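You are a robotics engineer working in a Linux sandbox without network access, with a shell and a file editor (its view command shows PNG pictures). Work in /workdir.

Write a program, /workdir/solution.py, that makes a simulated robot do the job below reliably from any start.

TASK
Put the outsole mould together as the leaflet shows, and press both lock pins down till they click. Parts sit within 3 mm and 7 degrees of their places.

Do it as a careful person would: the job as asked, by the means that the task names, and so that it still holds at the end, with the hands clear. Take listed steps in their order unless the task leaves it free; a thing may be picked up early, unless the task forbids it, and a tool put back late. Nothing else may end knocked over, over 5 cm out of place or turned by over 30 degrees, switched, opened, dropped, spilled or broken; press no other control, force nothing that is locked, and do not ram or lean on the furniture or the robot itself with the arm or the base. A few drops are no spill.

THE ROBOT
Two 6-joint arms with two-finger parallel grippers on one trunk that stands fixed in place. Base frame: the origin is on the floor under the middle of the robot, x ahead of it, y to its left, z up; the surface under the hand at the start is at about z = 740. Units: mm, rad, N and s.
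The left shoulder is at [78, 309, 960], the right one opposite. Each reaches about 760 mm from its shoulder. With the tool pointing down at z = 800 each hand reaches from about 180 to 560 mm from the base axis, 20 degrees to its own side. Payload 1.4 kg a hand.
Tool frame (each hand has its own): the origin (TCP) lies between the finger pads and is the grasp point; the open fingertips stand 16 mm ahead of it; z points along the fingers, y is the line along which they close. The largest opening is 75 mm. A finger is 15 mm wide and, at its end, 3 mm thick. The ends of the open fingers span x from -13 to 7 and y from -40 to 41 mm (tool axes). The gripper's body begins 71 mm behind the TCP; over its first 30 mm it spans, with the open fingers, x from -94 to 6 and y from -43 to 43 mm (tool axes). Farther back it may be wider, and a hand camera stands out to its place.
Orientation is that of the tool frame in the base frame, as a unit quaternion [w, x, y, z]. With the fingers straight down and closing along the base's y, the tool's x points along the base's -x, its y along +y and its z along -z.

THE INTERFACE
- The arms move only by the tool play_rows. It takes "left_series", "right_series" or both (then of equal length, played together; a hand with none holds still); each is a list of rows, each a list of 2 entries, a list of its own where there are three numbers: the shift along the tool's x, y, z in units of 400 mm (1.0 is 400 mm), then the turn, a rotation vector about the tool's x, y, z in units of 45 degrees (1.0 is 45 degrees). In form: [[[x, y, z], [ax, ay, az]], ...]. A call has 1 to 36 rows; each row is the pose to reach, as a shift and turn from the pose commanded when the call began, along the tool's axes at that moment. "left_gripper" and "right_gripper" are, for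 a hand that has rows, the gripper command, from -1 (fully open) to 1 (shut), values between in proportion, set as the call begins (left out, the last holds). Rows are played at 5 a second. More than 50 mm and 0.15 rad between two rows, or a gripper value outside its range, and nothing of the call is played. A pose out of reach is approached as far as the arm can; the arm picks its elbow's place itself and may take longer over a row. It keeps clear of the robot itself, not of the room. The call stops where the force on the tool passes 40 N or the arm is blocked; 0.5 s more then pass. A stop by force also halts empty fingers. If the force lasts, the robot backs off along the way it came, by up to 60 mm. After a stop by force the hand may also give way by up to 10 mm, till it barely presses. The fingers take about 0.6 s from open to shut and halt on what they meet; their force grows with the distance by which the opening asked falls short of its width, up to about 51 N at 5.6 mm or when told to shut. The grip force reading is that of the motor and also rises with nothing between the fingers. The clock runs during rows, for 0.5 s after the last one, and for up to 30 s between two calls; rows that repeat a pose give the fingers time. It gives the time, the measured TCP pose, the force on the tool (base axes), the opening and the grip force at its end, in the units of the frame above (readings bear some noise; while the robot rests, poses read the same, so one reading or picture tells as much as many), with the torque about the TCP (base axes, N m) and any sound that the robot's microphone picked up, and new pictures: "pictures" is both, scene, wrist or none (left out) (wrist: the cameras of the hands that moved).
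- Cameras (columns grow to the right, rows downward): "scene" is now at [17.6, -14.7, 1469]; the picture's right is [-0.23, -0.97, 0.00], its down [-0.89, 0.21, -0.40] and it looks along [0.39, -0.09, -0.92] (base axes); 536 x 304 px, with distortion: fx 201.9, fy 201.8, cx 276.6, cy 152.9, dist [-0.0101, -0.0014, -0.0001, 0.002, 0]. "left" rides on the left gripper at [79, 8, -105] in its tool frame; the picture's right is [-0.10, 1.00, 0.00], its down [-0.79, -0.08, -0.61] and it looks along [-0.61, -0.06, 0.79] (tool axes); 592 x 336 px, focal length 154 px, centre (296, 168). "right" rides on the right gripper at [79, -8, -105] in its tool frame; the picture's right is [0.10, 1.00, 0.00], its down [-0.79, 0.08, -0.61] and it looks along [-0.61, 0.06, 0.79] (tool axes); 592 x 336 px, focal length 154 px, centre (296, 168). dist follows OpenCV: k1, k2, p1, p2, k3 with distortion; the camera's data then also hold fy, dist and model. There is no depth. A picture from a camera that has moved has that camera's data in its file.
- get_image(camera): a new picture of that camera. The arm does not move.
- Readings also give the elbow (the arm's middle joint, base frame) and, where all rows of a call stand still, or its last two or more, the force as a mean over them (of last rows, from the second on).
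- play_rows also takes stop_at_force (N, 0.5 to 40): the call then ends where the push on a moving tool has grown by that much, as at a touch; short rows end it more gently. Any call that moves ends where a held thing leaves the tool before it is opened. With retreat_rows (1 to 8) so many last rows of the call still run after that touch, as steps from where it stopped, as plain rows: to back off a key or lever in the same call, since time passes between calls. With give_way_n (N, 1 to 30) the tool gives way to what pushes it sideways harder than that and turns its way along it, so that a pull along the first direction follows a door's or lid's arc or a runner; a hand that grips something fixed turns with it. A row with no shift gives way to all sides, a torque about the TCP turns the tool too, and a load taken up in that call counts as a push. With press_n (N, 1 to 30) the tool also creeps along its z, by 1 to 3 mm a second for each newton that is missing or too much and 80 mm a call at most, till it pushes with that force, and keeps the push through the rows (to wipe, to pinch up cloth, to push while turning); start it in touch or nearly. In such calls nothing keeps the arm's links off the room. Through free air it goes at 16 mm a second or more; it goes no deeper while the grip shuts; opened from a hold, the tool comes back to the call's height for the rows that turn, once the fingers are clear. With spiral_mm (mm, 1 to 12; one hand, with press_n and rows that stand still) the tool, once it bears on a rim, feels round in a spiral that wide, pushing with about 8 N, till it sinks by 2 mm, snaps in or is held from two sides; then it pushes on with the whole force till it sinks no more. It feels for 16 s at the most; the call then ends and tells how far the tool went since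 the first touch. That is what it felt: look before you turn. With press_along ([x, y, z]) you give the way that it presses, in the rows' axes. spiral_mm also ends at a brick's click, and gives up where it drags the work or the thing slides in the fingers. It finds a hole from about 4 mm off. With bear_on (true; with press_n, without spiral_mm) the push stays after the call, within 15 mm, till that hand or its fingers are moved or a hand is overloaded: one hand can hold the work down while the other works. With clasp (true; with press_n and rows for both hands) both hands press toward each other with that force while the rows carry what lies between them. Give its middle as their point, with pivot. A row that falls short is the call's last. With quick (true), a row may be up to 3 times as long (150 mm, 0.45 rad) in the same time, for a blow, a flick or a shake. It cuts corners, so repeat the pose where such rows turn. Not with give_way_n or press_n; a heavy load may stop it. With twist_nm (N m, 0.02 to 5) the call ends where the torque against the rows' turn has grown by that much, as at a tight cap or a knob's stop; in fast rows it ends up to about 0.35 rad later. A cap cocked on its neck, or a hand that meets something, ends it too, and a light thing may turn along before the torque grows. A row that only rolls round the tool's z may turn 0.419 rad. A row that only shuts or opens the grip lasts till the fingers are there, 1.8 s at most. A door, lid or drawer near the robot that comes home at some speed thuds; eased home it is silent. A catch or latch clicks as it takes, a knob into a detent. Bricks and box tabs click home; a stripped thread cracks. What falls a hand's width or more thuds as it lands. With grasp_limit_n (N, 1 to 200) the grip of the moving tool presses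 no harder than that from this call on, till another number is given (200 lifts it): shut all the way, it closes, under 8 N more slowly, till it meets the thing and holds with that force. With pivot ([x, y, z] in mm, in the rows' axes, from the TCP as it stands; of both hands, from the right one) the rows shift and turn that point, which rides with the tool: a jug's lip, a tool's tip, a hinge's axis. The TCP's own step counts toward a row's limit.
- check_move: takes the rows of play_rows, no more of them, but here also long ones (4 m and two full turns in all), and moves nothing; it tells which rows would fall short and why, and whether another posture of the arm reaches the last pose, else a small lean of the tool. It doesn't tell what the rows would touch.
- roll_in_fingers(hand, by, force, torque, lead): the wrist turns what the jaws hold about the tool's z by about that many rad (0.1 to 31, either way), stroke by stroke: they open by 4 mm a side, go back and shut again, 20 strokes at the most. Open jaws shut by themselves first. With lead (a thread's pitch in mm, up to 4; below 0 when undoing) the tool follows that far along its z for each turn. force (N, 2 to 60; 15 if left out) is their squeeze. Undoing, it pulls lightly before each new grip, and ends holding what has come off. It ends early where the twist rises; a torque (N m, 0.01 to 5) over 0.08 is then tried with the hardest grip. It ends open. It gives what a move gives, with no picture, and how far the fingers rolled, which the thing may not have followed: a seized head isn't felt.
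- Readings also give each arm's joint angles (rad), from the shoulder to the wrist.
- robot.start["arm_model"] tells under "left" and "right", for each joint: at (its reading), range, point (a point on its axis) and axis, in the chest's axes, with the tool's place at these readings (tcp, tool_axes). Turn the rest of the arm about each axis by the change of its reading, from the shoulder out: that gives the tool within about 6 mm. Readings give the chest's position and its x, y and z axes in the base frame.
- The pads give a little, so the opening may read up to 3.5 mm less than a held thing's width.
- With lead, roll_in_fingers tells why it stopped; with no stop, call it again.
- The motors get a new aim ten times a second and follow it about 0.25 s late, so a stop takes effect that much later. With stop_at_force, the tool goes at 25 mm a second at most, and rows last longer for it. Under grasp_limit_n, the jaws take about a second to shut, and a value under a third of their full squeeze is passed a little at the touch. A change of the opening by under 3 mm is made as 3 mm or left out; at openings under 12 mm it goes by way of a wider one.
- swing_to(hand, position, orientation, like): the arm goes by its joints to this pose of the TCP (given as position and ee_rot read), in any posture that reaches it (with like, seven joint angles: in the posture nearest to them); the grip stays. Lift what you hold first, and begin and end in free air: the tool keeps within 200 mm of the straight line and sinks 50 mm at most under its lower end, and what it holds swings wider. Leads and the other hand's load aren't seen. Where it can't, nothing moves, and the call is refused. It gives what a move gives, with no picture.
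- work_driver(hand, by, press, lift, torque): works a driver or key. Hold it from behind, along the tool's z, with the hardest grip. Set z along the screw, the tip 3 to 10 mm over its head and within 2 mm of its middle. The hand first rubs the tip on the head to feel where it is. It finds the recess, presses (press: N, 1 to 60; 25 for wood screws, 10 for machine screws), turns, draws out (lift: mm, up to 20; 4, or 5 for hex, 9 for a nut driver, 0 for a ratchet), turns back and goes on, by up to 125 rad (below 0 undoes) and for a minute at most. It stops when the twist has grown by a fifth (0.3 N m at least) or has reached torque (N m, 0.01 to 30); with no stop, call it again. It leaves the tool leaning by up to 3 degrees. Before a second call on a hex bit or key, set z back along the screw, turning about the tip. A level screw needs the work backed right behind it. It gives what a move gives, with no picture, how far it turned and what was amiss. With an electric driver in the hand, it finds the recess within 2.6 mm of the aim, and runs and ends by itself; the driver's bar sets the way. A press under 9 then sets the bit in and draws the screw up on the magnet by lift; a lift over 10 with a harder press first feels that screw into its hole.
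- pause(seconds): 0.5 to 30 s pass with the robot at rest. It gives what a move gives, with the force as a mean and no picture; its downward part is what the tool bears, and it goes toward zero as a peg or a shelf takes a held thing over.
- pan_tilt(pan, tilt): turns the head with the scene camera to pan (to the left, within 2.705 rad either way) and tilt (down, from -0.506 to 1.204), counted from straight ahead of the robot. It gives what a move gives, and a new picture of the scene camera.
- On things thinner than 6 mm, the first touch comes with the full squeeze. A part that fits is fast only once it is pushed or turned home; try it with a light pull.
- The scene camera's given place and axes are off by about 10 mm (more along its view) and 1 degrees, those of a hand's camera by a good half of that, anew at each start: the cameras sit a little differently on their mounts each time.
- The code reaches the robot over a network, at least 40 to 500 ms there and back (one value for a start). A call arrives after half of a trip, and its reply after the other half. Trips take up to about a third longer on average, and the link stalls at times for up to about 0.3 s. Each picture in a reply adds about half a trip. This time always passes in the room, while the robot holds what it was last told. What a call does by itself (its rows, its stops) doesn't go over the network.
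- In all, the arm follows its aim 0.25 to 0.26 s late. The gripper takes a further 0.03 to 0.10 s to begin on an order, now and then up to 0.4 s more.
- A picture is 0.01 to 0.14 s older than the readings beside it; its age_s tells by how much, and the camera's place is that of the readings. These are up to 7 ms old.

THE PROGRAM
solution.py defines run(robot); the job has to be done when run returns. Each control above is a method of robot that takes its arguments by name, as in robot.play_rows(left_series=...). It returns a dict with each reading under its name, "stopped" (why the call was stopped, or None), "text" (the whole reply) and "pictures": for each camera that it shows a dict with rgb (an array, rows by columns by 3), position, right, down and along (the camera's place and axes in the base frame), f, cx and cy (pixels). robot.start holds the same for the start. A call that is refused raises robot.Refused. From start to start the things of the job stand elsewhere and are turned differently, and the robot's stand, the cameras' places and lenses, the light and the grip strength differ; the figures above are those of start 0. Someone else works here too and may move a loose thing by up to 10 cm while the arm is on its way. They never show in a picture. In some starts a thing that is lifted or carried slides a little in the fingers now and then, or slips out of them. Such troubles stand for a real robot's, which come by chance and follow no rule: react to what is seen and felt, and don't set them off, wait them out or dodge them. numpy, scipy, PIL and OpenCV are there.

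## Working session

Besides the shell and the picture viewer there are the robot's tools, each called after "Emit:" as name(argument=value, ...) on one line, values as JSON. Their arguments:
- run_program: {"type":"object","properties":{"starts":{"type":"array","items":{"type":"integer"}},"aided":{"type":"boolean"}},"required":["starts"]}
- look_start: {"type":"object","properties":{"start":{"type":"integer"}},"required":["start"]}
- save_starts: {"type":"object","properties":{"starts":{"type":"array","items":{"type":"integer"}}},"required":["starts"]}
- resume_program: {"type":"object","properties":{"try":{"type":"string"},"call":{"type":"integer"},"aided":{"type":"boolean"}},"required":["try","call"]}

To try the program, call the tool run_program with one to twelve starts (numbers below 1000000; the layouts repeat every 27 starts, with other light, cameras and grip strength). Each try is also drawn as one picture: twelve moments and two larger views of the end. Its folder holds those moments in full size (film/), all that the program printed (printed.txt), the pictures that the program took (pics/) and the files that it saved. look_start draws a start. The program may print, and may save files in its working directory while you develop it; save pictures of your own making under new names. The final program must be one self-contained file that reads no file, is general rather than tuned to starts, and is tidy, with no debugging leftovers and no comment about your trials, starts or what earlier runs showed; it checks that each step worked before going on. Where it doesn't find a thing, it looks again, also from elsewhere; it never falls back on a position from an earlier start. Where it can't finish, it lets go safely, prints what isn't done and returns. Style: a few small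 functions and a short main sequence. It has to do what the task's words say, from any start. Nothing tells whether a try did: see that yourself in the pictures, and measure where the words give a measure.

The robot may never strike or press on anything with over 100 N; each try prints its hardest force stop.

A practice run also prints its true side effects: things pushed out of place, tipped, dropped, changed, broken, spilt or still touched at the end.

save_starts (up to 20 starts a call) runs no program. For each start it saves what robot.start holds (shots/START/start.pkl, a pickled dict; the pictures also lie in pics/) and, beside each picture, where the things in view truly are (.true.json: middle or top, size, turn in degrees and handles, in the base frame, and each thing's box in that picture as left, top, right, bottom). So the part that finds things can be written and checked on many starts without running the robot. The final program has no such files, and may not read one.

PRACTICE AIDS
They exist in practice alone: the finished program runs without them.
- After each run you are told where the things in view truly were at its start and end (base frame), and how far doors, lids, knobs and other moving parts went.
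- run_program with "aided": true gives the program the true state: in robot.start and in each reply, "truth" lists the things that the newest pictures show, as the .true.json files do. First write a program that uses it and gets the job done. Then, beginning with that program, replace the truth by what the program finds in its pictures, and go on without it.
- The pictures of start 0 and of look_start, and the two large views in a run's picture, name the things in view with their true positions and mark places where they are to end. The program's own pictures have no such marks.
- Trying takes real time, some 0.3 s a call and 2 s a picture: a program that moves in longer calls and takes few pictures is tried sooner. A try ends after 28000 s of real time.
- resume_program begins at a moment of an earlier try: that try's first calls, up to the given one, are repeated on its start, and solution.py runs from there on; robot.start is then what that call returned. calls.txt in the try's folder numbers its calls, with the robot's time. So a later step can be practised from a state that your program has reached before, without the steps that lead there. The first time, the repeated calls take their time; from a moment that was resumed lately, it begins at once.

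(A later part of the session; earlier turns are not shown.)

Emit:
run_program(starts=[20,21,22,23,24,25,26,57,31,33])

```text
start 20: the simulator could not run this start; take another

start 21: the simulator could not run this start; take another

start 22: the program ran to its end; ended at 1809 s after 849 calls; force stops 0; side effects: none; picture: runs/090_start22/film.png
truly, at the start (base frame, mm): heel tread plate middle [451.0, -168.0, 752.0], turned -86.0 degrees; arch tread plate middle [286.0, -225.0, 747.0], turned -155.0 degrees; ball tread plate middle [508.0, -248.0, 747.0], turned 165.0 degrees; toe tread plate middle [320.0, -112.0, 747.0], turned 104.0 degrees; size stamp middle [540.0, -143.0, 750.0], turned 71.0 degrees; heel filler middle [364.0, -176.0, 745.0], turned 87.0 degrees; mould frame middle [335.0, 65.0, 751.0], turned 109.0 degrees; mould lid middle [352.0, 277.0, 755.0], turned -5.0 degrees; guide pin middle [517.0, 385.0, 782.0], turned -90.0 degrees; air vent middle [303.0, 385.0, 776.0], turned -90.0 degrees; guide pin middle [477.0, 385.0, 782.0], turned -90.0 degrees; air vent middle [269.0, 385.0, 776.0], turned -90.0 degrees; pouring bush middle [343.0, 385.0, 779.0], turned -90.0 degrees; lock pin middle [520.0, 471.0, 750.0], turned 154.0 degrees; lock pin middle [218.0, 167.0, 750.0], turned -166.0 degrees; yellow sandal middle [327.0, 645.0, 760.0], turned -5.0 degrees
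truly, at the end (base frame, mm): mould frame middle [447.0, 60.0, 779.0], turned -90.0 degrees; mould lid middle [446.0, 60.0, 805.0], turned -90.0 degrees; guide pin middle [447.0, 154.0, 780.0], turned -124.0 degrees; air vent middle [447.0, 2.0, 800.0], turned -180.0 degrees; guide pin middle [447.0, -34.0, 780.0], turned -146.0 degrees; air vent middle [447.0, 126.0, 800.0], turned 149.0 degrees; pouring bush middle [447.0, 96.0, 803.0], turned -180.0 degrees; lock pin middle [447.0, 179.0, 786.0], turned -167.0 degrees; lock pin middle [447.0, -59.0, 786.0], turned 168.0 degrees; yellow sandal middle [327.0, 645.0, 760.0], turned -5.0 degrees; buckle pack middle [477.0, 645.0, 751.0], turned -82.0 degrees; shoe box lid flap middle [402.0, 730.0, 741.0], turned to 0.0 degrees (shut 90.0, open 0.0)
truly, parts that move: shoe box lid flap turns from 90 (shut) to 0 (open) degrees: 0 at the start, 0 to 0 on the way, 0 at the end; shoe box left lid wing turns from 90 (shut) to 0 (open) degrees: 0 at the start, 0 to 0 on the way, 0 at the end; shoe box lid turns from 90 (shut) to 0 (open) degrees: 0 at the start, 0 to 0 on the way, 0 at the end

start 23: the simulator could not run this start; take another

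start 24: the program ran to its end; ended at 2058 s after 985 calls; force stops 0; side effects: none; picture: runs/090_start24/film.png
truly, at the start (base frame, mm): heel tread plate middle [535.0, -254.0, 752.0], turned -35.0 degrees; arch tread plate middle [418.0, -212.0, 747.0], turned 142.0 degrees; ball tread plate middle [647.0, -129.0, 747.0], turned 48.0 degrees; toe tread plate middle [340.0, -78.0, 747.0], turned -131.0 degrees; heel filler middle [326.0, -166.0, 745.0], turned -126.0 degrees; mould frame middle [438.0, -28.0, 751.0], turned -90.0 degrees; mould lid middle [485.0, 284.0, 755.0], turned 3.0 degrees; guide pin middle [617.0, 385.0, 782.0], turned -90.0 degrees; air vent middle [403.0, 385.0, 776.0], turned -90.0 degrees; guide pin middle [577.0, 385.0, 782.0], turned -90.0 degrees; air vent middle [369.0, 385.0, 776.0], turned -90.0 degrees; pouring bush middle [443.0, 385.0, 779.0], turned -90.0 degrees; lock pin middle [350.0, 138.0, 750.0], turned 161.0 degrees; lock pin middle [740.0, 374.0, 750.0], turned -16.0 degrees; yellow sandal middle [427.0, 645.0, 760.0], turned -5.0 degrees; shoe box lid flap middle [502.0, 730.0, 741.0], turned to 0.0 degrees (shut 90.0, open 0.0)
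truly, at the end (base frame, mm): mould frame middle [547.0, 60.0, 779.0], turned -90.0 degrees; mould lid middle [547.0, 59.0, 805.0], turned -90.0 degrees; guide pin middle [547.0, 154.0, 780.0], turned -124.0 degrees; air vent middle [547.0, 2.0, 800.0], turned -135.0 degrees; guide pin middle [547.0, -34.0, 780.0], turned -123.0 degrees; air vent middle [547.0, 125.0, 800.0], turned -165.0 degrees; pouring bush middle [547.0, 96.0, 803.0], turned -166.0 degrees; lock pin middle [547.0, -59.0, 786.0], turned 146.0 degrees; lock pin middle [547.0, 179.0, 786.0], turned -123.0 degrees; yellow sandal middle [427.0, 645.0, 760.0], turned -5.0 degrees; buckle pack middle [577.0, 645.0, 751.0], turned -82.0 degrees; shoe box lid flap middle [502.0, 730.0, 741.0], turned to 0.0 degrees (shut 90.0, open 0.0)
truly, parts that move: shoe box lid flap turns from 90 (shut) to 0 (open) degrees: 0 at the start, 0 to 0 on the way, 0 at the end; shoe box left lid wing turns from 90 (shut) to 0 (open) degrees: 0 at the start, 0 to 0 on the way, 0 at the end

start 25: the simulator could not run this start; take another

start 26: the simulator could not run this start; take another

start 57: the program ran to its end; ended at 2589 s after 1196 calls; force stops 0; side effects: none; picture: runs/090_start57/film.png
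truly, at the start (base frame, mm): heel tread plate middle [488.0, -467.0, 752.0], turned 100.0 degrees; arch tread plate middle [397.0, -370.0, 747.0], turned -170.0 degrees; ball tread plate middle [498.0, -324.0, 747.0], turned 2.0 degrees; toe tread plate middle [617.0, -387.0, 747.0], turned 166.0 degrees; size stamp middle [517.0, -251.0, 750.0], turned 77.0 degrees; heel filler middle [574.0, -310.0, 745.0], turned -144.0 degrees; mould frame middle [484.0, -87.0, 751.0], turned -92.0 degrees; mould lid middle [540.0, 111.0, 755.0], turned 2.0 degrees; guide pin middle [667.0, 235.0, 782.0], turned -90.0 degrees; air vent middle [453.0, 235.0, 776.0], turned -90.0 degrees; guide pin middle [627.0, 235.0, 782.0], turned -90.0 degrees; air vent middle [419.0, 235.0, 776.0], turned -90.0 degrees; pouring bush middle [493.0, 235.0, 779.0], turned -90.0 degrees; lock pin middle [393.0, 29.0, 750.0], turned 109.0 degrees; lock pin middle [696.0, 323.0, 750.0], turned -152.0 degrees; yellow sandal middle [477.0, 495.0, 760.0], turned -5.0 degrees
truly, at the end (base frame, mm): mould frame middle [596.0, -90.0, 779.0], turned -90.0 degrees; mould lid middle [597.0, -90.0, 805.0], turned -90.0 degrees; guide pin middle [597.0, 4.0, 780.0], turned -124.0 degrees; air vent middle [597.0, -148.0, 800.0], turned -135.0 degrees; guide pin middle [597.0, -184.0, 780.0], turned -123.0 degrees; air vent middle [598.0, -24.0, 800.0], turned 64.0 degrees; pouring bush middle [597.0, -54.0, 803.0], turned -121.0 degrees; lock pin middle [597.0, -209.0, 786.0], turned -168.0 degrees; lock pin middle [597.0, 29.0, 786.0], turned -148.0 degrees; yellow sandal middle [477.0, 495.0, 760.0], turned -5.0 degrees; shoe box right lid wing middle [431.0, 673.0, 741.0], turned to 0.0 degrees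 (shut 90.0, open 0.0); shoe box lid flap middle [552.0, 580.0, 741.0], turned to 0.0 degrees (shut 90.0, open 0.0); buckle pack middle [627.0, 495.0, 751.0], turned -82.0 degrees; shoe box lid middle [552.0, 676.0, 741.0], turned to 0.0 degrees (shut 90.0, open 0.0)
truly, parts that move: shoe box right lid wing turns from 90 (shut) to 0 (open) degrees: 0 at the start, 0 to 0 on the way, 0 at the end; shoe box lid flap turns from 90 (shut) to 0 (open) degrees: 0 at the start, 0 to 0 on the way, 0 at the end; shoe box right back ear turns from 90 (shut) to 0 (open) degrees: 0 at the start, 0 to 0 on the way, 0 at the end; shoe box lid turns from 90 (shut) to 0 (open) degrees: 0 at the start, 0 to 0 on the way, 0 at the end; shoe box left lid wing turns from 90 (shut) to 0 (open) degrees: 0 at the start, 0 to 0 on the way, 0 at the end

start 31: the program ran to its end; ended at 2450 s after 1070 calls; force stops 0; side effects: none; picture: runs/090_start31/film.png
truly, at the start (base frame, mm): heel tread plate middle [415.0, -357.0, 752.0], turned -169.0 degrees; arch tread plate middle [408.0, -504.0, 747.0], turned -107.0 degrees; ball tread plate middle [498.0, -383.0, 747.0], turned 69.0 degrees; toe tread plate middle [644.0, -88.0, 747.0], turned 155.0 degrees; size stamp middle [397.0, -456.0, 750.0], turned -171.0 degrees; heel filler middle [335.0, -435.0, 745.0], turned -66.0 degrees; mould frame middle [383.0, -53.0, 751.0], turned -51.0 degrees; mould lid middle [475.0, 140.0, 755.0], turned -3.0 degrees; guide pin middle [617.0, 235.0, 782.0], turned -90.0 degrees; air vent middle [403.0, 235.0, 776.0], turned -90.0 degrees; guide pin middle [577.0, 235.0, 782.0], turned -90.0 degrees; air vent middle [369.0, 235.0, 776.0], turned -90.0 degrees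; pouring bush middle [443.0, 235.0, 779.0], turned -90.0 degrees; lock pin middle [508.0, 276.0, 750.0], turned 67.0 degrees; lock pin middle [771.0, 185.0, 750.0], turned 44.0 degrees; yellow sandal middle [427.0, 495.0, 760.0], turned -5.0 degrees
truly, at the end (base frame, mm): mould frame middle [546.0, -91.0, 779.0], turned -90.0 degrees; mould lid middle [547.0, -91.0, 805.0], turned -90.0 degrees; guide pin middle [547.0, 4.0, 780.0], turned -124.0 degrees; guide pin middle [547.0, -185.0, 780.0], turned -101.0 degrees; air vent middle [548.0, -148.0, 808.0], turned -163.0 degrees; pouring bush middle [548.0, -55.0, 803.0], turned -121.0 degrees; lock pin middle [547.0, 26.0, 813.0], turned -169.0 degrees; lock pin middle [548.0, -211.0, 810.0], turned -170.0 degrees; yellow sandal middle [427.0, 495.0, 760.0], turned -5.0 degrees; shoe box right lid wing middle [381.0, 673.0, 741.0], turned to 0.0 degrees (shut 90.0, open 0.0); shoe box lid flap middle [502.0, 580.0, 741.0], turned to 0.0 degrees (shut 90.0, open 0.0); buckle pack middle [577.0, 495.0, 751.0], turned -82.0 degrees; shoe box lid middle [502.0, 676.0, 741.0], turned to 0.0 degrees (shut 90.0, open 0.0)
truly, parts that move: shoe box right lid wing turns from 90 (shut) to 0 (open) degrees: 0 at the start, 0 to 0 on the way, 0 at the end; shoe box lid flap turns from 90 (shut) to 0 (open) degrees: 0 at the start, 0 to 0 on the way, 0 at the end; shoe box lid turns from 90 (shut) to 0 (open) degrees: 0 at the start, 0 to 0 on the way, 0 at the end
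Not finished, as the vent is not in its place. Not in place: vent. Lock pins not pressed home: 2.

start 33: the program ran to its end; ended at 1970 s after 953 calls; force stops 1, the hardest at 40 N; side effects: none; picture: runs/090_start33/film.png
truly, at the start (base frame, mm): heel tread plate middle [654.0, -361.0, 752.0], turned 176.0 degrees; arch tread plate middle [396.0, -312.0, 747.0], turned 37.0 degrees; ball tread plate middle [444.0, -418.0, 747.0], turned -72.0 degrees; toe tread plate middle [587.0, -232.0, 747.0], turned 37.0 degrees; heel filler middle [347.0, -219.0, 745.0], turned -31.0 degrees; mould frame middle [445.0, -105.0, 751.0], turned -97.0 degrees; mould lid middle [486.0, 159.0, 755.0], turned 0.0 degrees; guide pin middle [617.0, 285.0, 782.0], turned -90.0 degrees; air vent middle [403.0, 285.0, 776.0], turned -90.0 degrees; guide pin middle [577.0, 285.0, 782.0], turned -90.0 degrees; air vent middle [369.0, 285.0, 776.0], turned -90.0 degrees; pouring bush middle [443.0, 285.0, 779.0], turned -90.0 degrees; lock pin middle [398.0, 361.0, 750.0], turned -178.0 degrees; lock pin middle [658.0, 225.0, 750.0], turned -6.0 degrees; yellow sandal middle [427.0, 545.0, 760.0], turned -5.0 degrees; shoe box lid flap middle [502.0, 630.0, 741.0], turned to 0.0 degrees (shut 90.0, open 0.0)
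truly, at the end (base frame, mm): mould frame middle [546.0, -40.0, 779.0], turned -90.0 degrees; mould lid middle [546.0, -40.0, 805.0], turned -90.0 degrees; guide pin middle [547.0, 54.0, 780.0], turned -124.0 degrees; air vent middle [546.0, -98.0, 800.0], turned -135.0 degrees; guide pin middle [547.0, -134.0, 780.0], turned -124.0 degrees; air vent middle [547.0, 26.0, 800.0], turned -150.0 degrees; pouring bush middle [546.0, -4.0, 803.0], turned -149.0 degrees; lock pin middle [547.0, 79.0, 786.0], turned 162.0 degrees; lock pin middle [547.0, -159.0, 786.0], turned 179.0 degrees; yellow sandal middle [427.0, 545.0, 760.0], turned -5.0 degrees; shoe box lid flap middle [502.0, 630.0, 741.0], turned to 0.0 degrees (shut 90.0, open 0.0); shoe box right lid wing middle [381.0, 723.0, 741.0], turned to 0.0 degrees (shut 90.0, open 0.0); buckle pack middle [577.0, 545.0, 751.0], turned -82.0 degrees; shoe box lid middle [502.0, 726.0, 741.0], turned to 0.0 degrees (shut 90.0, open 0.0)
truly, parts that move: shoe box lid flap turns from 90 (shut) to 0 (open) degrees: 0 at the start, 0 to 0 on the way, 0 at the end; shoe box right lid wing turns from 90 (shut) to 0 (open) degrees: 0 at the start, 0 to 0 on the way, 0 at the end; shoe box lid turns from 90 (shut) to 0 (open) degrees: 0 at the start, 0 to 0 on the way, 0 at the end
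```

```bash
cd /workdir && python3 an.py 090_start22 090_start24 090_start57 090_start31 090_start33 2>&1 | fold -w 250 | head -80
```

```text
## 090_start22

52:0 stamp rc4w11p25/25 ok | 85:1 arch lc6w37p30/30 ok | 121:2 heel rc9w43p30/30 ok | 165:3 toe lc10w32p10/10 ok UNSEATED@218 UNSEATED@226 rc5w32p17/15 ok | 266:4 ball rc6w59p20/20 ok | 309:5 filler rc5w24p30/30 ok | 348:6 guide pin lc3w10p20/20 ok |
 385:7 guide pin lc2w10p15/15 ok | 417:8 frame lc7w59p-5/-5 ok | 454:9 lid lc3w12p10/10 ok | 508:10 bush lc3w24p5/5 == caught bush [-36.1 0.1 50.9] up [-0. 0.2] yaw 15.0  | 582:11 vent lc4w13p15/15 == caught vent [57.4 -0.3 52.4] up [0.1 -0.3] yaw 59
.9  | 620:12 vent lc4w13p0/0 == caught vent [-66.8 0.5 51.8] up [-0. -0.3] yaw -0.1  | 664:13 lock pin lc13w20p-35/56 slid@692 slid@699 == caught lock pin [118.5 -0.3 49.4] up [-0. -0.9] yaw 45.1  | 730:14 lock pin lc15w20p15/15>T rc8w20p-35/56 == ca
ught lock pin [-118.4 0.1 51.1] up [0.7 -0.9] yaw 134.9  | 795:mend (snap) pressed@823 True == pressed True lock pin [119. 0. 16.] yaw 0.0 up [0. 0.]  (snap) pressed@840 True == pressed True lock pin [-119. 0. 16.] yaw 0.0 up [0. 0.]  | 840:mend
## 090_start24

48:0 stamp rc6w11p40/40 ok | 81:1 arch rc9w37p5/5>T lc5w37p25/25 ok | 141:2 heel rc12w44p10/10>T lc7w43p25/25 ok | 205:3 toe lc6w32p30/30 ok | 241:4 ball rc19w59p40/40>T lc10w59p-25/-25 slid@307 ok | 313:5 filler lc4w24p20/20 x@344 ok | 376:6 guide p
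in lc5w10p35/35 ok | 416:7 guide pin lc4w10p30/30 slid@434 ok | 453:8 frame lc8w7p20/20 ok | 489:9 lid lc7w36p25/25 <494 the lid is not where it was> lc8w12p35/35 ok | 558:10 bush lc4w24p25/25 == caught bush [-36.8 -1.6 50.4] up [0. 0.2] yaw 30.0  | 
603:11 vent lc5w13p30/30 == caught vent [56.1 -0.7 51.9] up [0.1 -0.4] yaw 60.2  | 648:12 vent lc4w13p20/20 slid@666 == caught vent [-67.4 -0.6 52. ] up [-0. -0.7] yaw 30.4  | 690:13 lock pin lc8w20p-35/56 slid@710 slid@723 == caught lock pin [118.4 
-0.3 50.8] up [0.1 -0.5] yaw 45.3  | 752:14 lock pin DRAG@757 lc25w7p10/10>T lc12w20p-25/66 slid@845 slid@875 == caught lock pin [-118.8 -0.3 51.5] up [0. -0.8] yaw 75.5  | 908:mend (snap) pressed@933 True == pressed True lock pin [119. 0. 16.] yaw 0
.0 up [0. 0.]  STOP@958 <959 the left arm fell short: stopped in row 8 (left hand> pressed@961 False == pressed False lock pin [-119. 0. 35.] yaw 0.0 up [0. 0.]  (snap) pressed@978 True == pressed True lock pin [-119. 0. 16.] yaw 0.0 up [0. 0.]  | 97
8:mend
## 090_start57

64:0 stamp rc5w11p30/30 ok | 97:1 arch rc7w37p30/30 ok | 132:2 heel rc14w43p45/45 slid@154 ok | 174:3 toe rc14w57p40/40 ok | 210:4 ball rc16w34p0/0>T rc11w58p35/35 ok | 276:5 filler rc6w24p35/35 ok | 313:6 guide pin lc13w10p45/45 ok rc6w10p41/40 ok |
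 379:7 guide pin lc7w10p45/45 slid@392 ok | 420:8 frame rc9w7p35/35 ok | 453:9 lid lc12w12p40/40>T rc5w36p35/35 ok | 528:10 bush lc9w24p50/50 == caught bush [-35.2 -1.4 49.9] up [0.1 0.1] yaw 45.0  | 583:11 vent rc9w13p50/50 == caught vent [59.6 -1.7
 51.4] up [-0.1 0.1] yaw 104.5  | 619:12 vent lc9w13p50/50 == caught vent [-64.8 0.9 51.7] up [0. -0.8] yaw 44.5  | 662:13 lock pin rc14w20p10/10>T rc8w20p-35/56 slid@739 == caught lock pin [119.1 -0.3 49.7] up [-0.3 -0.4] yaw 104.9  | 769:14 lock pi
n lc29w7p50/50>T rc8w20p-35/56 slid@821 == caught lock pin [-119. -0. 50.] up [0.2 -0.7] yaw 120.9  | 899:mend UNSEATED@911 | 911:12 vent lc23w13p35/35>T slid@938 rc29w13p-8/-5>T rc24w13p-39/51 <1075 the vent does not go in> rc25w13p-40/51 == caught 
vent [-65.1 1.3 54. ] up [-0.4 -1.1] yaw 74.8  (snap) pressed@1171 True == pressed True lock pin [119. 0. 16.] yaw 0.0 up [0. 0.]  (snap) pressed@1188 True == pressed True lock pin [-119. 0. 16.] yaw 0.0 up [0. 0.]  | 1188:mend
## 090_start31

52:0 stamp rc4w11p25/25 ok | 88:1 arch rc4w37p25/25 ok | 124:2 heel rc9w43p35/35 ok | 161:3 toe rc23w32p40/40>T STOP@179 <180 the right arm fell short: stopped in row 5 (right ha> rc32w32p35/35>T rc7w32p20/20 ok | 254:4 ball rc11w58p-15/-15 ok | 293:
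5 filler rc5w24p30/30 ok | 331:6 guide pin lc12w10p55/55 ok | 365:7 guide pin lc5w10p35/35 slid@384 slid@394 ok | 401:8 frame rc8w7p25/25 ok | 438:9 lid rc10w36p45/45 ok | 498:10 bush lc6w24p40/40 == caught bush [-35.7 0.1 52.5] up [-0. 0.1] yaw 45.0
  | 558:11 vent rc8w13p45/45 == caught vent [57.2 0.4 52.4] up [0.1 -0.7] yaw 104.8  | 616:12 vent lc7w13p40/40 == caught vent [-65.9 -0. 50.6] up [0.1 -0.7] yaw 30.1  | 663:13 lock pin DRAG@667 lc24w7p45/45>T rc8w20p-35/56 slid@715 slid@748 == caugh
t lock pin [118.6 0.4 50.1] up [-0.1 -0.5] yaw 104.7  | 778:14 lock pin lc16w7p20/20>T rc8w20p-35/56 slid@824 slid@856 slid@861 == caught lock pin [-118.1 -1.5 49.7] up [-0.4 -0.6] yaw 120.1  | 935:mend UNSEATED@944 | 944:11 vent rc22w13p33/-46 slid@
973 slid@978 == caught vent [59. 0.9 51.3] up [0.2 -1.5] yaw -134.7  UNSEATED@1009 | 1009:12 vent DRAG@1036 <1036 no hand can reach the vent> DRAG@1039 <1039 no hand can reach the vent> DRAG@1042 <1042 no hand can reach the vent> DRAG@1045 <1045 no h
and can reach the vent> DRAG@1048 <1048 no hand can reach the vent> DRAG@1051 <1051 no hand can reach the vent> DRAG@1054 <1054 no hand can reach the vent> DRAG@1057 <1057 no hand can reach the vent> DRAG@1060 <1060 no hand can reach the vent> DRAG@1
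063 <1063 no hand can reach the vent> <1066 the vent is not in its place>
## 090_start33

40:0 stamp rc5w11p35/35 ok | 75:1 arch rc10w43p0/0>T rc5w37p30/30 ok | 132:2 heel rc10w43p40/40 ok | 168:3 toe rc14w57p20/20>T rc6w32p20/20 ok | 227:4 ball rc10w58p-15/-15 ok | 270:5 filler lc6w24p35/35 ok | 309:6 guide pin lc8w10p45/45 ok | 344:7 gu
ide pin lc4w10p30/30 ok | 386:8 frame rc8w7p25/25 STOP@413 <414 the right arm fell short: stopped in row 7 (right ha> slid@420 lc11w7p35/35 ok | 466:9 lid lc10w12p50/50 ok | 518:10 bush lc5w24p35/35 slid@536 == caught bush [-36.5 -0. 51.3] up [-0. -0
.] yaw 30.0  | 571:11 vent lc7w13p40/40 == caught vent [56.5 -1.8 51.3] up [0.1 -0.3] yaw 44.9  | 612:12 vent lc5w13p30/30 == caught vent [-66.4 0.1 50.3] up [-0.2 -0.8] yaw 29.9  | 665:13 lock pin lc23w7p-5/-5>T lc8w20p-35/56 slid@708 slid@755 == ca
ught lock pin [118.8 -1. 52.8] up [0.3 -0.9] yaw 44.7  | 790:14 lock pin lc15w20p-5/-5>T lc8w20p-35/56 slid@845 slid@860 == caught lock pin [-118.6 0.2 50.7] up [0.3 -0.8] yaw 60.4  | 897:mend (snap) pressed@925 True == pressed True lock pin [119. 0.
 16.] yaw 0.0 up [0. 0.]  (snap) pressed@944 True == pressed True lock pin [-119. 0. 16.] yaw 0.0 up [0. 0.]  | 944:mend
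```

```bash
cd /workdir && awk '/===== 13 /{f=1} f' runs/090_start31/out.txt | grep -v "glide err\|urge lag" | cut -c1-230 | head -150
```

```text
[663] ===== 13 lock pin t 1346.9
[665] look l [-295. 123. 110.] inn [-1. -0.3 -0.2] bas92 rac80 q3 -0.3 | 
[667] look l [-273. 149. 108.] inn [0.7 0.1 0.4] rac63 q3 -0.6 | 
[667]  recognise [-254. 253. 0.] lock pin@134:0.72 lock pin@157:0.47 lock pin@-104:0.36 -> lock pin [-297.9 203.9 10.1] yaw 45.0 up [40.5 40.5] 
[667] == no plan lock pin [-296.6 204.2 10.1] yaw 46.9 up [40.7 40.3] 
[667] == drag lock pin [-296.6 204.2 10.1] yaw 46.9 up [40.7 40.3] 
[669] look l [-281. 218. 48.] inn [0.4 0.2 -0.5] bas4 rac86 fra0 lid0 loc75 q3 -0.8 | 
[672] look l [-283. 219. 29.] inn [1.9 -0.1 -0.6] bas0 rac91 fra0 loc85 q3 -0.8 | 
[675] == dragged lock pin [-304.2 163.2 10.1] yaw 46.1 up [41.4 39.6] 
[677] look l [-289. 133. 86.] inn [-0.5 -1. 0.4] bas95 rac71 q3 -0.4 | 
[677]  recognise [-262. 192. 0.] lock pin@125:0.82 lock pin@-27:0.37 lock pin@-105:0.26 -> lock pin [-305.2 135.5 10.1] yaw 50.0 up [36.8 43.9] 
[677] == plan lock pin [-301.5 136.4 10.1] yaw 57.2 up [34.8 45.5] | l c23.8 w7 p45/45 y53/30 o19 tilt0.00 -> None [165. -231. 10.] 13.7s
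[679] look l [-303. 137. 53.] inn [-1.6 0.2 0.7] bas43 rac80 gui64 fra27 lid48 loc40 q3 -0.8 | 
[681] look l [-302. 135. 36.] inn [-0.1 -0.1 -1.6] bas63 rac65 gui83 fra27 lid0 loc65 q3 -0.8 | 
[684] look l [-302. 137. 19.] inn [-1. -0.1 0.6] bas47 rac80 gui58 q3 -0.8 | 
[687]  grip 0 moved [-0. 0.2 -0.2] w 6.7 T [-302.4 137.2 19.2]
[688] look l [-306. 135. 21.] inn [-3.6 -1.9 1.3] bas31 rac60 gui79 q3 -0.7 | lock pin [-305.2 135.7 11.3] up [35.4 45.1] yaw -141.2 
[690] look l [-304. 136. 49.] inn [1.3 0.4 -0.1] bas53 rac26 fra17 lid40 loc78 q3 -0.7 | lock pin [-303.2 135.9 39.7] up [35.8 44.7] yaw 157.2 
[693] look l [164. -231. 41.] inn [0. 0.5 1.5] bas84 ven36 gui92 fra58 lid50 q3 -0.3 | lock pin [165.5 -231.3 31.5] up [49.6 28.7] yaw -62.9 
[696]  grip 14.7 moved [-0.6 -0.3 -0.7] w 14.8 T [162.9 -232.2 19. ] leads [-3 -14 -13 -14 -7 -5 3 14 11 10 4 7]
[699] look l [162. -230. 45.] inn [-0.6 1.1 -0.1] bas88 ven34 gui82 fra62 lid68 loc63 q3 -0.3 | 
[703] look r [190. -175. 52.] inn [-0.5 0.3 -0. ] bas98 rac84 q3 0.1 | 
[703]  recognise [210. -209. 0.] lock pin@-59:0.79 lock pin@119:0.57 lock pin@-141:0.55 -> lock pin [164.7 -236.1 10.1] yaw 30.0 up [49.6 28.6] 
[703] == plan lock pin [164.1 -236.5 10.1] yaw -153.5 up [49.3 29.3] | r c7.8 w20 p-35/56 y31/105 o32 tilt0.00 -> lock pin [119. -0. 43.] 0.1s
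[705] look r [220. -202. 54.] inn [0.6 0.3 -0.4] bas98 ven100 gui82 fra44 lid88 loc64 q3 0.1 | 
[707] look r [220. -203. 38.] inn [0. -0.1 0.1] bas95 fra46 lid89 loc68 q3 0.1 | 
[709] look r [220. -203. 20.] inn [0.2 0.1 0.2] bas90 loc62 q3 0.1 | 
[712]  grip 0 moved [0.2 -0.1 -0.1] w 18.6 T [220.2 -202.7 20.2]
[713] look r [220. -202. 20.] inn [0. 0.3 0.2] bas90 loc53 q3 0.1 | lock pin [165.5 -236. 10. ] up [49.4 28.9] yaw -69.4 
[715] look r [220. -202. 49.] inn [0.1 -0.1 -0.1] bas98 fra48 lid91 loc57 q3 0.1 | lock pin [165.2 -235.9 38.2] up [49.4 29.1] yaw -66.4 
[715] == slid [-2.9 0.9 5.1] [-0.6 -11.2 0. ] lock pin [164.4 -235.6 32.4] up [48.7 28. ] yaw 30.9 
[715] == thread
[718] == watch [(array([-29., -34., 160.]), 64, 297, 90, 60)]
[719] look l [-28. -35. 159.] inn [-0. 0.2 0.2] bas43 ven93 ven34 bus76 gui34 fra2 lid43 loc51 q3 -0.1 | lock pin [119.6 1.9 79.7] up [-0.5 0. ] yaw 104.6 
[720] look r [118. -4. 145.] inn [-1.2 -0.3 -0.1] bas79 rac86 ven90 ven100 bus90 gui83 fra6 lid75 loc88 q3 0.3 | lock pin [117.7 0.3 78.4] up [-0.5 1. ] yaw 104.8 
[727]  creep 6 [0. -0.3 -0.6] lock pin [119.1 0.2 62.4] up [-0. -0.8] yaw 104.7 -1.4,1.1,63 1.9,-4.0,59 1.0,-0.5,62 -0.2,0.9,63F0.6 0.0,-0.3,62
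[728] look l [-28. -35. 157.] inn [-1.1 0.8 -0.2] bas47 ven92 ven30 bus73 gui60 fra2 lid42 loc62 q3 -0.1 | lock pin [118.8 1.3 61.8] up [0.1 -1.4] yaw 104.8 
[729] look r [120. -6. 129.] inn [0.6 -0.3 -0.3] bas76 rac84 ven85 ven98 bus83 gui61 fra19 lid79 loc90 q3 0.3 | lock pin [119.4 0.6 61.6] up [-0.2 -0.5] yaw 104.2 
[729] == steered lock pin [119.4 0.6 61.6] up [-0.2 -0.5] yaw 104.2 
[742]  creep 13 [-0.1 1. 3.8] lock pin [118.5 2.9 56.4] up [0.2 -1.4] yaw 104.8 -0.0,0.2,60 0.2,-1.5,57 -0.1,-0.1,56 -0.3,0.9,56 -0.2,1.4,56F0.5 -0.5,1.1,56F1.1 0.6,0.4,55F1.6 0.3,1.2,56F0.8 -0.0,1.1,56F1.3 -0.0,0.3,55F1.9 -0.1,1.
[746]  creep 3 [0.5 -0.6 -1.1] lock pin [119.4 -0.5 61.6] up [-0. -0.6] yaw 104.8 -0.5,1.2,63 0.5,-0.6,62
[747] look l [-28. -36. 155.] inn [0. -0.5 -0.4] bas41 ven93 ven43 bus78 gui56 fra1 lid43 loc72 q3 -0.1 | lock pin [120.9 -5.8 61.4] up [-1.5 4.7] yaw 104.8 
[748] look r [120. -8. 128.] inn [-0.3 -0.4 -0.3] bas72 rac86 ven86 ven95 bus90 gui74 fra15 lid81 loc98 q3 0.3 | lock pin [120.5 -6.4 61.4] up [-1.7 5. ] yaw 104.9 
[748] == slid [3.8 -0. -4.1] [-0.1 5.8 -0.3] lock pin [120.5 -6.4 61.4] up [-1.7 5. ] yaw 104.9 
[754]  creep 5 [0.4 0.4 1. ] lock pin [119.2 0.7 63.8] up [0.2 -0.9] yaw 104.8 -0.3,-1.1,61 2.2,0.8,64 1.2,0.1,63 0.4,0.4,64
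[755] look l [-27. -36. 154.] inn [0.7 -0. 0.1] bas36 ven94 ven41 bus75 gui55 fra3 lid41 loc67 q3 -0.1 | lock pin [119.4 -0.2 64. ] up [-0.1 0.2] yaw 104.8 
[756] look r [121. -7. 131.] inn [0.5 0.3 0.2] bas73 rac82 ven92 ven98 bus78 gui50 fra18 lid80 loc90 q3 0.5 | lock pin [119.9 0.4 64.4] up [-0.1 -0.1] yaw 104.3 
[756] == steered lock pin [119.9 0.4 64.4] up [-0.1 -0.1] yaw 104.3 
[767]  creep 11 [0.4 0.6 -0.2] lock pin [119.4 0.5 49.7] up [-0.1 -0.8] yaw 104.7 1.3,0.9,63 -0.6,-0.5,61 -0.2,1.2,60 -0.1,1.2,59 0.0,-0.3,57 0.5,-0.9,55 0.0,-0.2,54 0.1,-0.2,52F0.5 0.4,-1.2,49 0.4,0.6,51
[768] look l [-28. -36. 153.] inn [-0.4 -0.2 -0.5] bas37 ven89 ven40 bus71 gui70 fra4 lid44 loc86 q3 -0.1 | lock pin [119.5 0.2 49.6] up [-0.2 -0.3] yaw 104.7 
[769] look r [120. -8. 116.] inn [-0.9 0. 0.3] bas66 rac75 ven86 ven92 bus82 gui88 gui75 fra16 lid78 loc90 q3 0.5 | lock pin [118.6 0.4 50.1] up [-0.1 -0.5] yaw 104.7 
[769] == centred hole [-0.13 0.15] pin [-0.41 0.4 50.08] 
[769] == caught lock pin [118.6 0.4 50.1] up [-0.1 -0.5] yaw 104.7 
[770]  grip 26.3 moved [0.1 0. 0. ] w 26.4 T [120.2 -8.2 116. ] leads [-4 -14 -9 -13 -3 -7 1 10 9 7 7 4]
[773] look l [-28. -37. 152.] inn [0.4 -0.1 -0. ] bas38 ven0 ven0 bus62 gui92 fra2 lid45 loc36 q3 -0.1 | 
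[774] look r [119. -11. 146.] inn [-0.9 -1.2 0.1] bas69 rac83 ven0 ven0 bus91 gui75 fra21 lid84 loc39 q3 0.5 | 
[778] look r [132. 22. 149.] inn [0.7 0.2 -0.3] bas67 ven0 ven0 bus87 gui76 fra16 lid63 loc49 q3 -0.3 | 
[778] == seated True lock pin [119.5 0.9 42.1] yaw 0.3 up [4.3 -3.1] 
[778] ===== done lock pin [119.5 0.9 42.1] yaw 0.3 up [4.3 -3.1] 
[778] ===== 14 lock pin t 1584.5
[781] look l [-367. -27. 69.] inn [0.6 -0.1 1.7] bas80 rac89 fra30 lid47 q3 -0.1 | 
[781]  recognise [-356. -14. 0.] lock pin@-22:0.61 lock pin@88:0.34 lock pin@78:0.27 -> None
[783] look l [-344. -6. 68.] inn [-0.9 0.7 0. ] bas98 rac85 q3 -0.3 | 
[783]  recognise [-359. -18. 0.] lock pin@-35:0.75 lock pin@152:0.49 lock pin@-39:0.31 -> lock pin [-378. -67.1 10.1] yaw 65.0 up [24.2 51.9] 
[783] == plan lock pin [-380. -66.1 10.1] yaw -10.6 up [25.6 51.3] | l c15.8 w7 p20/20 y63/30 o19 tilt-0.00 -> None [25. -231. 10.] 20.9s
[785] look l [-373. -54. 54.] inn [0.5 -1.5 0.5] bas64 rac70 fra26 lid58 loc85 q3 0.1 | 
[787] look l [-373. -51. 36.] inn [-0.9 0.1 -0.3] bas63 rac72 fra29 lid59 loc72 q3 0.1 | 
[789] look l [-373. -52. 20.] inn [-0.5 -0.3 -0.5] bas68 rac75 fra47 lid63 loc52 q3 0.1 | 
[792]  grip 0 moved [0. 0. 0.] w 7.0 T [-373.1 -51.6 20.1]
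[793] look l [-373. -52. 20.] inn [-0.3 -0.2 -0.2] bas68 rac76 fra48 lid63 loc92 q3 0.1 | lock pin [-380.6 -66.4 9.8] up [25.6 51.3] yaw -130.0 
[795] look l [-374. -53. 50.] inn [0.1 -0.8 0.9] bas63 rac80 fra24 lid65 loc77 q3 0.1 | lock pin [-381. -67.6 40.1] up [25.9 51.1] yaw -170.2 
[798] look l [38. -223. 39.] inn [-1.5 -0.8 0.4] bas89 ven0 ven0 bus68 fra39 lid63 loc71 q3 -0.3 | lock pin [23.6 -231.1 28.6] up [49.7 28.5] yaw -111.4 
[801]  grip 15.0 moved [-0.2 -0.7 -0.4] w 15.1 T [38.4 -222.2 19.4] leads [-1 -16 -12 -13 -7 -5 6 15 8 7 6 6]
[804] look l [38. -222. 50.] inn [0.3 0.2 1.6] bas91 ven0 ven0 bus74 fra34 lid63 loc43 q3 -0.3 | 
[808] look r [35. -185. 57.] inn [-1.1 0.9 -1. ] bas96 rac87 lid79 loc58 q3 0.1 | 
[808]  recognise [67. -201. 0.] lock pin@-67:0.68 lock pin@-139:0.53 lock pin@21:0.26 -> lock pin [21.5 -227.9 10.1] yaw 30.0 up [49.6 28.6] 
[808] == plan lock pin [22.2 -230.1 10.1] yaw -143.5 up [48.4 30.6] | r c8.2 w20 p-35/56 y32/121 o32 tilt-0.00 -> lock pin [-118. 1. 43.] 0.1s
[810] look r [76. -198. 53.] inn [1.1 0.3 -0.2] bas97 ven0 ven0 bus100 fra62 lid83 loc56 q3 0.2 | 
[813] look r [77. -197. 35.] inn [0. 0. -0.2] bas95 ven0 bus100 fra87 lid77 loc57 q3 0.2 | 
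[818] look r [77. -194. 20.] inn [0.1 0.3 0.2] bas84 ven0 fra97 lid79 loc63 q3 0.2 | 
[821]  grip 0 moved [0.3 -1.4 -0.3] w 18.3 T [77.1 -195.8 19.2]
[822] look r [77. -195. 19.] inn [-0.2 -0.4 -0.1] bas86 ven0 fra94 lid70 loc61 q3 0.2 | lock pin [22.1 -230.3 10.1] up [48.4 30.7] yaw -43.0 
[824] look r [77. -199. 50.] inn [0.2 -0.1 -0.3] bas97 ven0 ven0 bus100 fra70 lid83 loc69 q3 0.2 | lock pin [22.4 -234.1 40.9] up [48.5 30.5] yaw -74.2 
[824] == slid [-3.2 -0.7 5.1] [0.1 -7.1 -0.4] lock pin [22.5 -235. 34.8] up [47.8 30.8] yaw 26.1 
[824] == thread
[830] == watch [(array([-223., -63., 153.]), 44, 268, 89, 60)]
[831] look l [-222. -61. 152.] inn [0.2 0.3 0.3] bas59 gui73 fra9 lid50 loc68 q3 0.5 | lock pin [-115.7 0.5 81. ] up [0.1 -1.1] yaw 119.9 
[832] look r [-113. -7. 147.] inn [0.4 -0.2 0.8] bas88 rac91 ven0 bus100 gui69 fra15 lid66 loc89 q3 -0.2 | lock pin [-116.9 -0.4 81.6] up [0.5 -1.1] yaw 119.5 
[834]  creep 1 [0.5 0.3 0.3] lock pin [-116.5 0.4 63.5] up [0. -1.2] yaw 120.1 
[835] look l [-223. -62. 152.] inn [0.1 -0.1 0.7] bas62 gui81 fra8 lid48 loc56 q3 0.5 | lock pin [-116.3 0. 63.3] up [-0.3 -0.7] yaw 120.0 
[836] look r [-115. -7. 128.] inn [-1. -0.6 0. ] bas86 rac91 ven0 bus92 gui58 fra8 lid79 loc91 q3 -0.1 | lock pin [-117.5 -0.7 62.6] up [-0.1 -0.7] yaw 119.7 
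[836] == steered lock pin [-117.5 -0.7 62.6] up [-0.1 -0.7] yaw 119.7 
[851]  creep 15 [-0.6 0.1 3.9] lock pin [-119.2 1.8 56.5] up [0.4 -1.6] yaw 120.3 0.1,-0.2,62 -0.4,-0.1,61 0.8,-2.6,57F0.5 -0.5,-0.7,57 -0.4,-0.3,56F0.8 -1.4,1.2,57 -0.8,1.0,56F0.9 -0.5,0.8,57F1.4 -0.3,0.2,56F2.0 0.2,-0.3,55F2.5 -
[854]  creep 2 [-0.6 0.3 -0.5] lock pin [-117.5 -1.1 61.2] up [-0.2 -0.7] yaw 120.2 -0.6,0.3,63
[855] look l [-223. -63. 150.] inn [-0.5 -0.2 0. ] bas65 fra18 lid50 loc66 q3 0.5 | lock pin [-115. -5.2 61.7] up [-2.4 3. ] yaw 120.1 
[856] look r [-114. -7. 127.] inn [0.3 0.5 0.4] bas87 rac90 ven0 bus96 gui58 fra22 lid81 loc82 q3 -0.1 | lock pin [-114.9 -4.3 62. ] up [-2.1 2.5] yaw 119.5 
[856] == slid [2.6 -0. -3.5] [0.3 3.8 0.4] lock pin [-114.9 -4.3 62. ] up [-2.1 2.5] yaw 119.5 
[859]  creep 2 [-0. -0.5 0.1] lock pin [-118.1 -1.3 62.8] up [0.1 -0.8] yaw 120.3 -0.0,-0.5,63
[860] look l [-223. -64. 150.] inn [0. -0.2 -0. ] bas62 gui100 fra10 lid49 loc61 q3 0.5 | lock pin [-117. -3.1 62.7] up [-1.1 1. ] yaw 120.3 
[861] look r [-115. -8. 127.] inn [-0.1 -0.5 -0.5] bas92 rac86 ven0 bus94 gui40 fra15 lid84 loc81 q3 -0.0 | lock pin [-117.1 -3. 62.7] up [-0.7 0.4] yaw 119.9 
[861] == slid [0.5 -0. -1.4] [0.2 1.3 0.2] lock pin [-117.1 -3. 62.7] up [-0.7 0.4] yaw 119.9 
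[872]  creep 10 [0.2 -0. -0.1] lock pin [-117.9 -0.2 62.8] up [0. -0.9] yaw 120.1 0.5,-1.9,61 1.0,0.5,63 0.7,1.5,64 0.5,-1.6,62 -2.0,2.0,65 0.9,-2.2,61 -0.8,1.1,64 0.2,-0.8,62 0.2,-0.0,63
[873] look l [-223. -64. 149.] inn [0.6 0.2 0.6] bas62 gui82 fra8 lid50 loc73 q3 0.5 | lock pin [-117.5 -0.9 63. ] up [-0.6 0. ] yaw 120.2 
[874] look r [-115. -7. 127.] inn [0.1 -0.2 -0.2] bas90 rac87 ven0 bus93 gui74 fra35 lid79 loc72 q3 -0.0 | lock pin [-117.3 -0.4 63.1] up [-0.4 -0.6] yaw 120.2 
[874] == steered lock pin [-117.3 -0.4 63.1] up [-0.4 -0.6] yaw 120.2 
[886]  creep 12 [0.4 -0.1 -0.6] lock pin [-117.6 -0.2 50.4] up [-0.2 -1.1] yaw 120.2 0.6,-0.5,61 0.2,-0.4,59 0.1,-0.2,58 -0.1,0.1,57 0.1,0.1,56 -0.1,0.3,55 0.6,-0.6,53F0.5 1.2,-1.5,50 -0.5,0.7,52 -0.4,-1.2,50 0.4,-0.1,50
[887] look l [-223. -64. 149.] inn [0. -0.5 -0.6] bas63 gui100 fra10 lid51 loc82 q3 0.5 | lock pin [-117.6 -0.2 50.4] up [-0.3 -0.9] yaw 120.2 
[888] look r [-114. -7. 114.] inn [0.3 -0.1 -0.5] bas86 rac85 ven0 bus81 gui90 fra40 lid69 loc67 q3 0.0 | lock pin [-117.5 -0.1 49.9] up [-0.1 -1.1] yaw 120.2 
[893]  creep 5 [-0.2 -0. 0.3] lock pin [-118.7 -0.3 50.8] up [-0.2 -0.9] yaw 120.2 1.3,0.3,51 1.1,0.4,51 -0.1,-0.8,51 -0.2,-0.0,51
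[894] look l [-222. -64. 149.] inn [0.2 0.1 0.5] bas66 gui91 fra14 lid46 loc74 q3 0.5 | lock pin [-119. 0.2 50.8] up [-0. -1.2] yaw 120.2 
[895] look r [-115. -7. 115.] inn [0.1 0.3 0.3] bas91 rac88 ven0 bus78 gui92 fra51 lid66 loc68 q3 0.0 | lock pin [-119. 1. 50.9] up [0.4 -1.7] yaw 120.4 
[900]  creep 5 [-0.2 -0.4 -0.1] lock pin [-119. -0.1 51.4] up [0. -1.1] yaw 120.2 1.2,0.5,51 -0.3,-0.7,52 -0.5,-0.4,51 -0.2,-0.4,51
[901] look l [-222. -65. 149.] inn [0.6 -0.3 -0. ] bas66 gui82 fra13 lid49 loc83 q3 0.5 | lock pin [-118.2 -1.3 51.4] up [-0.8 0.2] yaw 120.2 
[902] look r [-116. -7. 116.] inn [0.2 0.1 -0. ] bas93 rac87 ven0 bus85 gui96 fra40 lid69 loc63 q3 -0.0 | lock pin [-118.5 -1.2 51.4] up [-0.6 -0.1] yaw 120.1 
[906]  creep 4 [-0.1 0.3 0.2] lock pin [-119.1 0.2 50.8] up [-0. -1.] yaw 120.2 1.4,-1.2,50 0.6,-1.2,50 -0.1,0.3,51F0.9
[907] look l [-222. -64. 148.] inn [0. -0. 0.1] bas65 gui100 fra16 lid53 loc81 q3 0.5 | lock pin [-119.1 0. 50.8] up [-0.2 -0.7] yaw 120.2 
[908] look r [-116. -6. 115.] inn [0. 0.2 0.2] bas83 rac88 ven0 bus83 gui92 fra49 lid66 loc66 q3 0.0 | lock pin [-118.9 0.7 51. ] up [-0. -1.1] yaw 120.0 
[912]  creep 4 [-0.2 -0. 0.5] lock pin [-118.5 -0.4 50.2] up [-0.2 -0.9] yaw 120.1 0.1,0.7,51 0.2,-0.6,51 -0.2,-0.0,51
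[913] look l [-222. -65. 148.] inn [-0.1 -0.1 0.5] bas62 gui82 fra17 lid55 loc85 q3 0.5 | lock pin [-118.3 -0.7 50.4] up [-0.3 -0.6] yaw 120.2 
[914] look r [-116. -7. 114.] inn [-0.3 -0.1 0.2] bas85 rac86 ven0 bus82 gui100 fra47 lid67 loc63 q3 0.0 | lock pin [-118.8 -0.5 50.5] up [-0.1 -0.9] yaw 120.1 
[917]  creep 3 [-0.2 -0.3 0. ] lock pin [-118.4 -0.8 50.2] up [-0.3 -0.9] yaw 120.2 0.6,-0.6,51 -0.2,-0.3,51
[918] look l [-222. -65. 148.] inn [0.1 -0.3 0.1] bas63 gui82 fra15 lid57 loc85 q3 0.5 | lock pin [-118.2 -1. 50.3] up [-0.5 -0.6] yaw 120.2 
[919] look r [-116. -8. 114.] inn [-0.1 0.1 0.2] bas88 rac87 ven0 bus82 gui83 fra54 lid69 loc65 q3 0.0 | lock pin [-118.5 -0.7 50.4] up [-0.2 -0.8] yaw 120.2 
[921]  creep 2 [0. -0.3 0.1] lock pin [-119.1 -0.5 50.8] up [-0.1 -0.9] yaw 120.2 0.0,-0.3,51
[922] look l [-222. -65. 148.] inn [-0. -0. 0.2] bas64 gui73 fra16 lid56 loc86 q3 0.5 | lock pin [-118.7 -1.1 50.9] up [-0.5 -0.4] yaw 120.2 
[923] look r [-116. -8. 114.] inn [0. -0.1 -0.4] bas88 rac88 ven0 bus81 gui100 fra51 lid62 loc66 q3 0.0 | lock pin [-118.6 -1.3 50.5] up [-0.5 -0.3] yaw 120.2 
[926]  creep 3 [0.2 -0.1 0.9] lock pin [-118.1 -1.5 49.7] up [-0.4 -0.6] yaw 120.1 0.9,-1.1,50 0.2,-0.1,52
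[926] == centred hole [2.65 -0.79] pin [0.95 -1.46 49.72] 
[926] == caught lock pin [-118.1 -1.5 49.7] up [-0.4 -0.6] yaw 120.1 
[927]  grip 26.6 moved [-0.5 0.8 0.7] w 26.4 T [-115.8 -7.4 114.2] leads [-3 -20 -7 -8 -4 -6 3 10 7 4 7 2]
[930] look l [-222. -65. 148.] inn [0.1 0. 0.3] bas62 gui91 fra14 lid53 loc39 q3 0.5 | 
[931] look r [-114. -8. 145.] inn [0.5 0. -0.3] bas81 rac92 ven0 bus95 gui78 fra14 lid65 loc30 q3 0.0 | 
[935] look l [-102. 13. 153.] inn [1. 1.4 -2.9] bas66 ven0 ven0 bus83 gui27 fra6 lid42 loc35 q3 -0.4 | 
[935] == seated True lock pin [-117. 0.2 43.8] yaw 0.2 up [2.6 -2.8] 
[935] ===== done lock pin [-117. 0.2 43.8] yaw 0.2 up [2.6 -2.8] 
[935] ===== mend
[937] look l [-33. 8. 124.] inn [-0.8 0.5 0.1] bas52 ven0 ven0 bus77 gui62 gui55 fra9 lid45 loc68 loc26 q3 -0.3 | 
[937] == seated True bush [-35.2 0.1 50.8] yaw 2.9 up [0.8 1. ] 
[940] look r [50. 24. 111.] inn [-2.1 0.1 0.3] bas89 rac89 ven0 ven0 bus89 gui77 gui83 fra11 lid62 loc17 loc49 q3 -0.3 | 
[942] look r [40. 4. 114.] inn [-0.6 -0.3 0.7] bas79 rac74 ven24 ven0 bus84 gui100 fra12 lid49 loc64 loc71 q3 -0.3 | 
[944] look r [53. -16. 132.] inn [2.2 -0.1 -1.3] bas87 ven0 ven0 bus100 gui88 gui89 fra15 lid52 loc75 q3 -0.3 | 
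[944] == seated False vent [57.8 0.2 50.7] yaw 0.0 up [0.1 -0.6] 
[944] ===== 11 vent t 1943.9
[947] look l [-316. -142. 78.] inn [1. 0.9 -0.6] bas61 rac84 fra8 lid59 ven0 q3 0.1 | 
[949] look l [-317. -111. 81.] inn [-0.7 -0.6 1.3] bas63 rac78 fra13 lid61 ven0 q3 -0.1 | 
[952] look r [60. -1. 120.] inn [-1.1 0. 0.4] bas79 rac89 ven0 bus100 gui58 gui83 fra38 lid77 loc25 loc61 ven0 q3 0.3 | 
[955] look l [-308. -110. 168.] inn [-0.7 0.9 -0. ] bas78 rac81 fra4 lid44 q3 -0.1 | 
[957] look l [-73. -69. 96.] inn [0. -0.6 -0.9] bas61 rac100 ven0 bus93 fra7 lid63 loc36 q3 -0.2 | 
[957]  recognise [-57. -50. 28.] vent@26:0.81 vent@1:0.72 vent@-179:0.50 -> vent [-52.3 -36.6 34.6] yaw -105.0 up [-14.8 -55.3] 
[957] == plan vent [-54.6 -36.8 33. ] yaw -108.4 up [-10.5 -55.1] | r c22.2 w13 p33/-46 y78/-136 o25 tilt0.03 -> vent [59. 1. 51.] 1.0s
```

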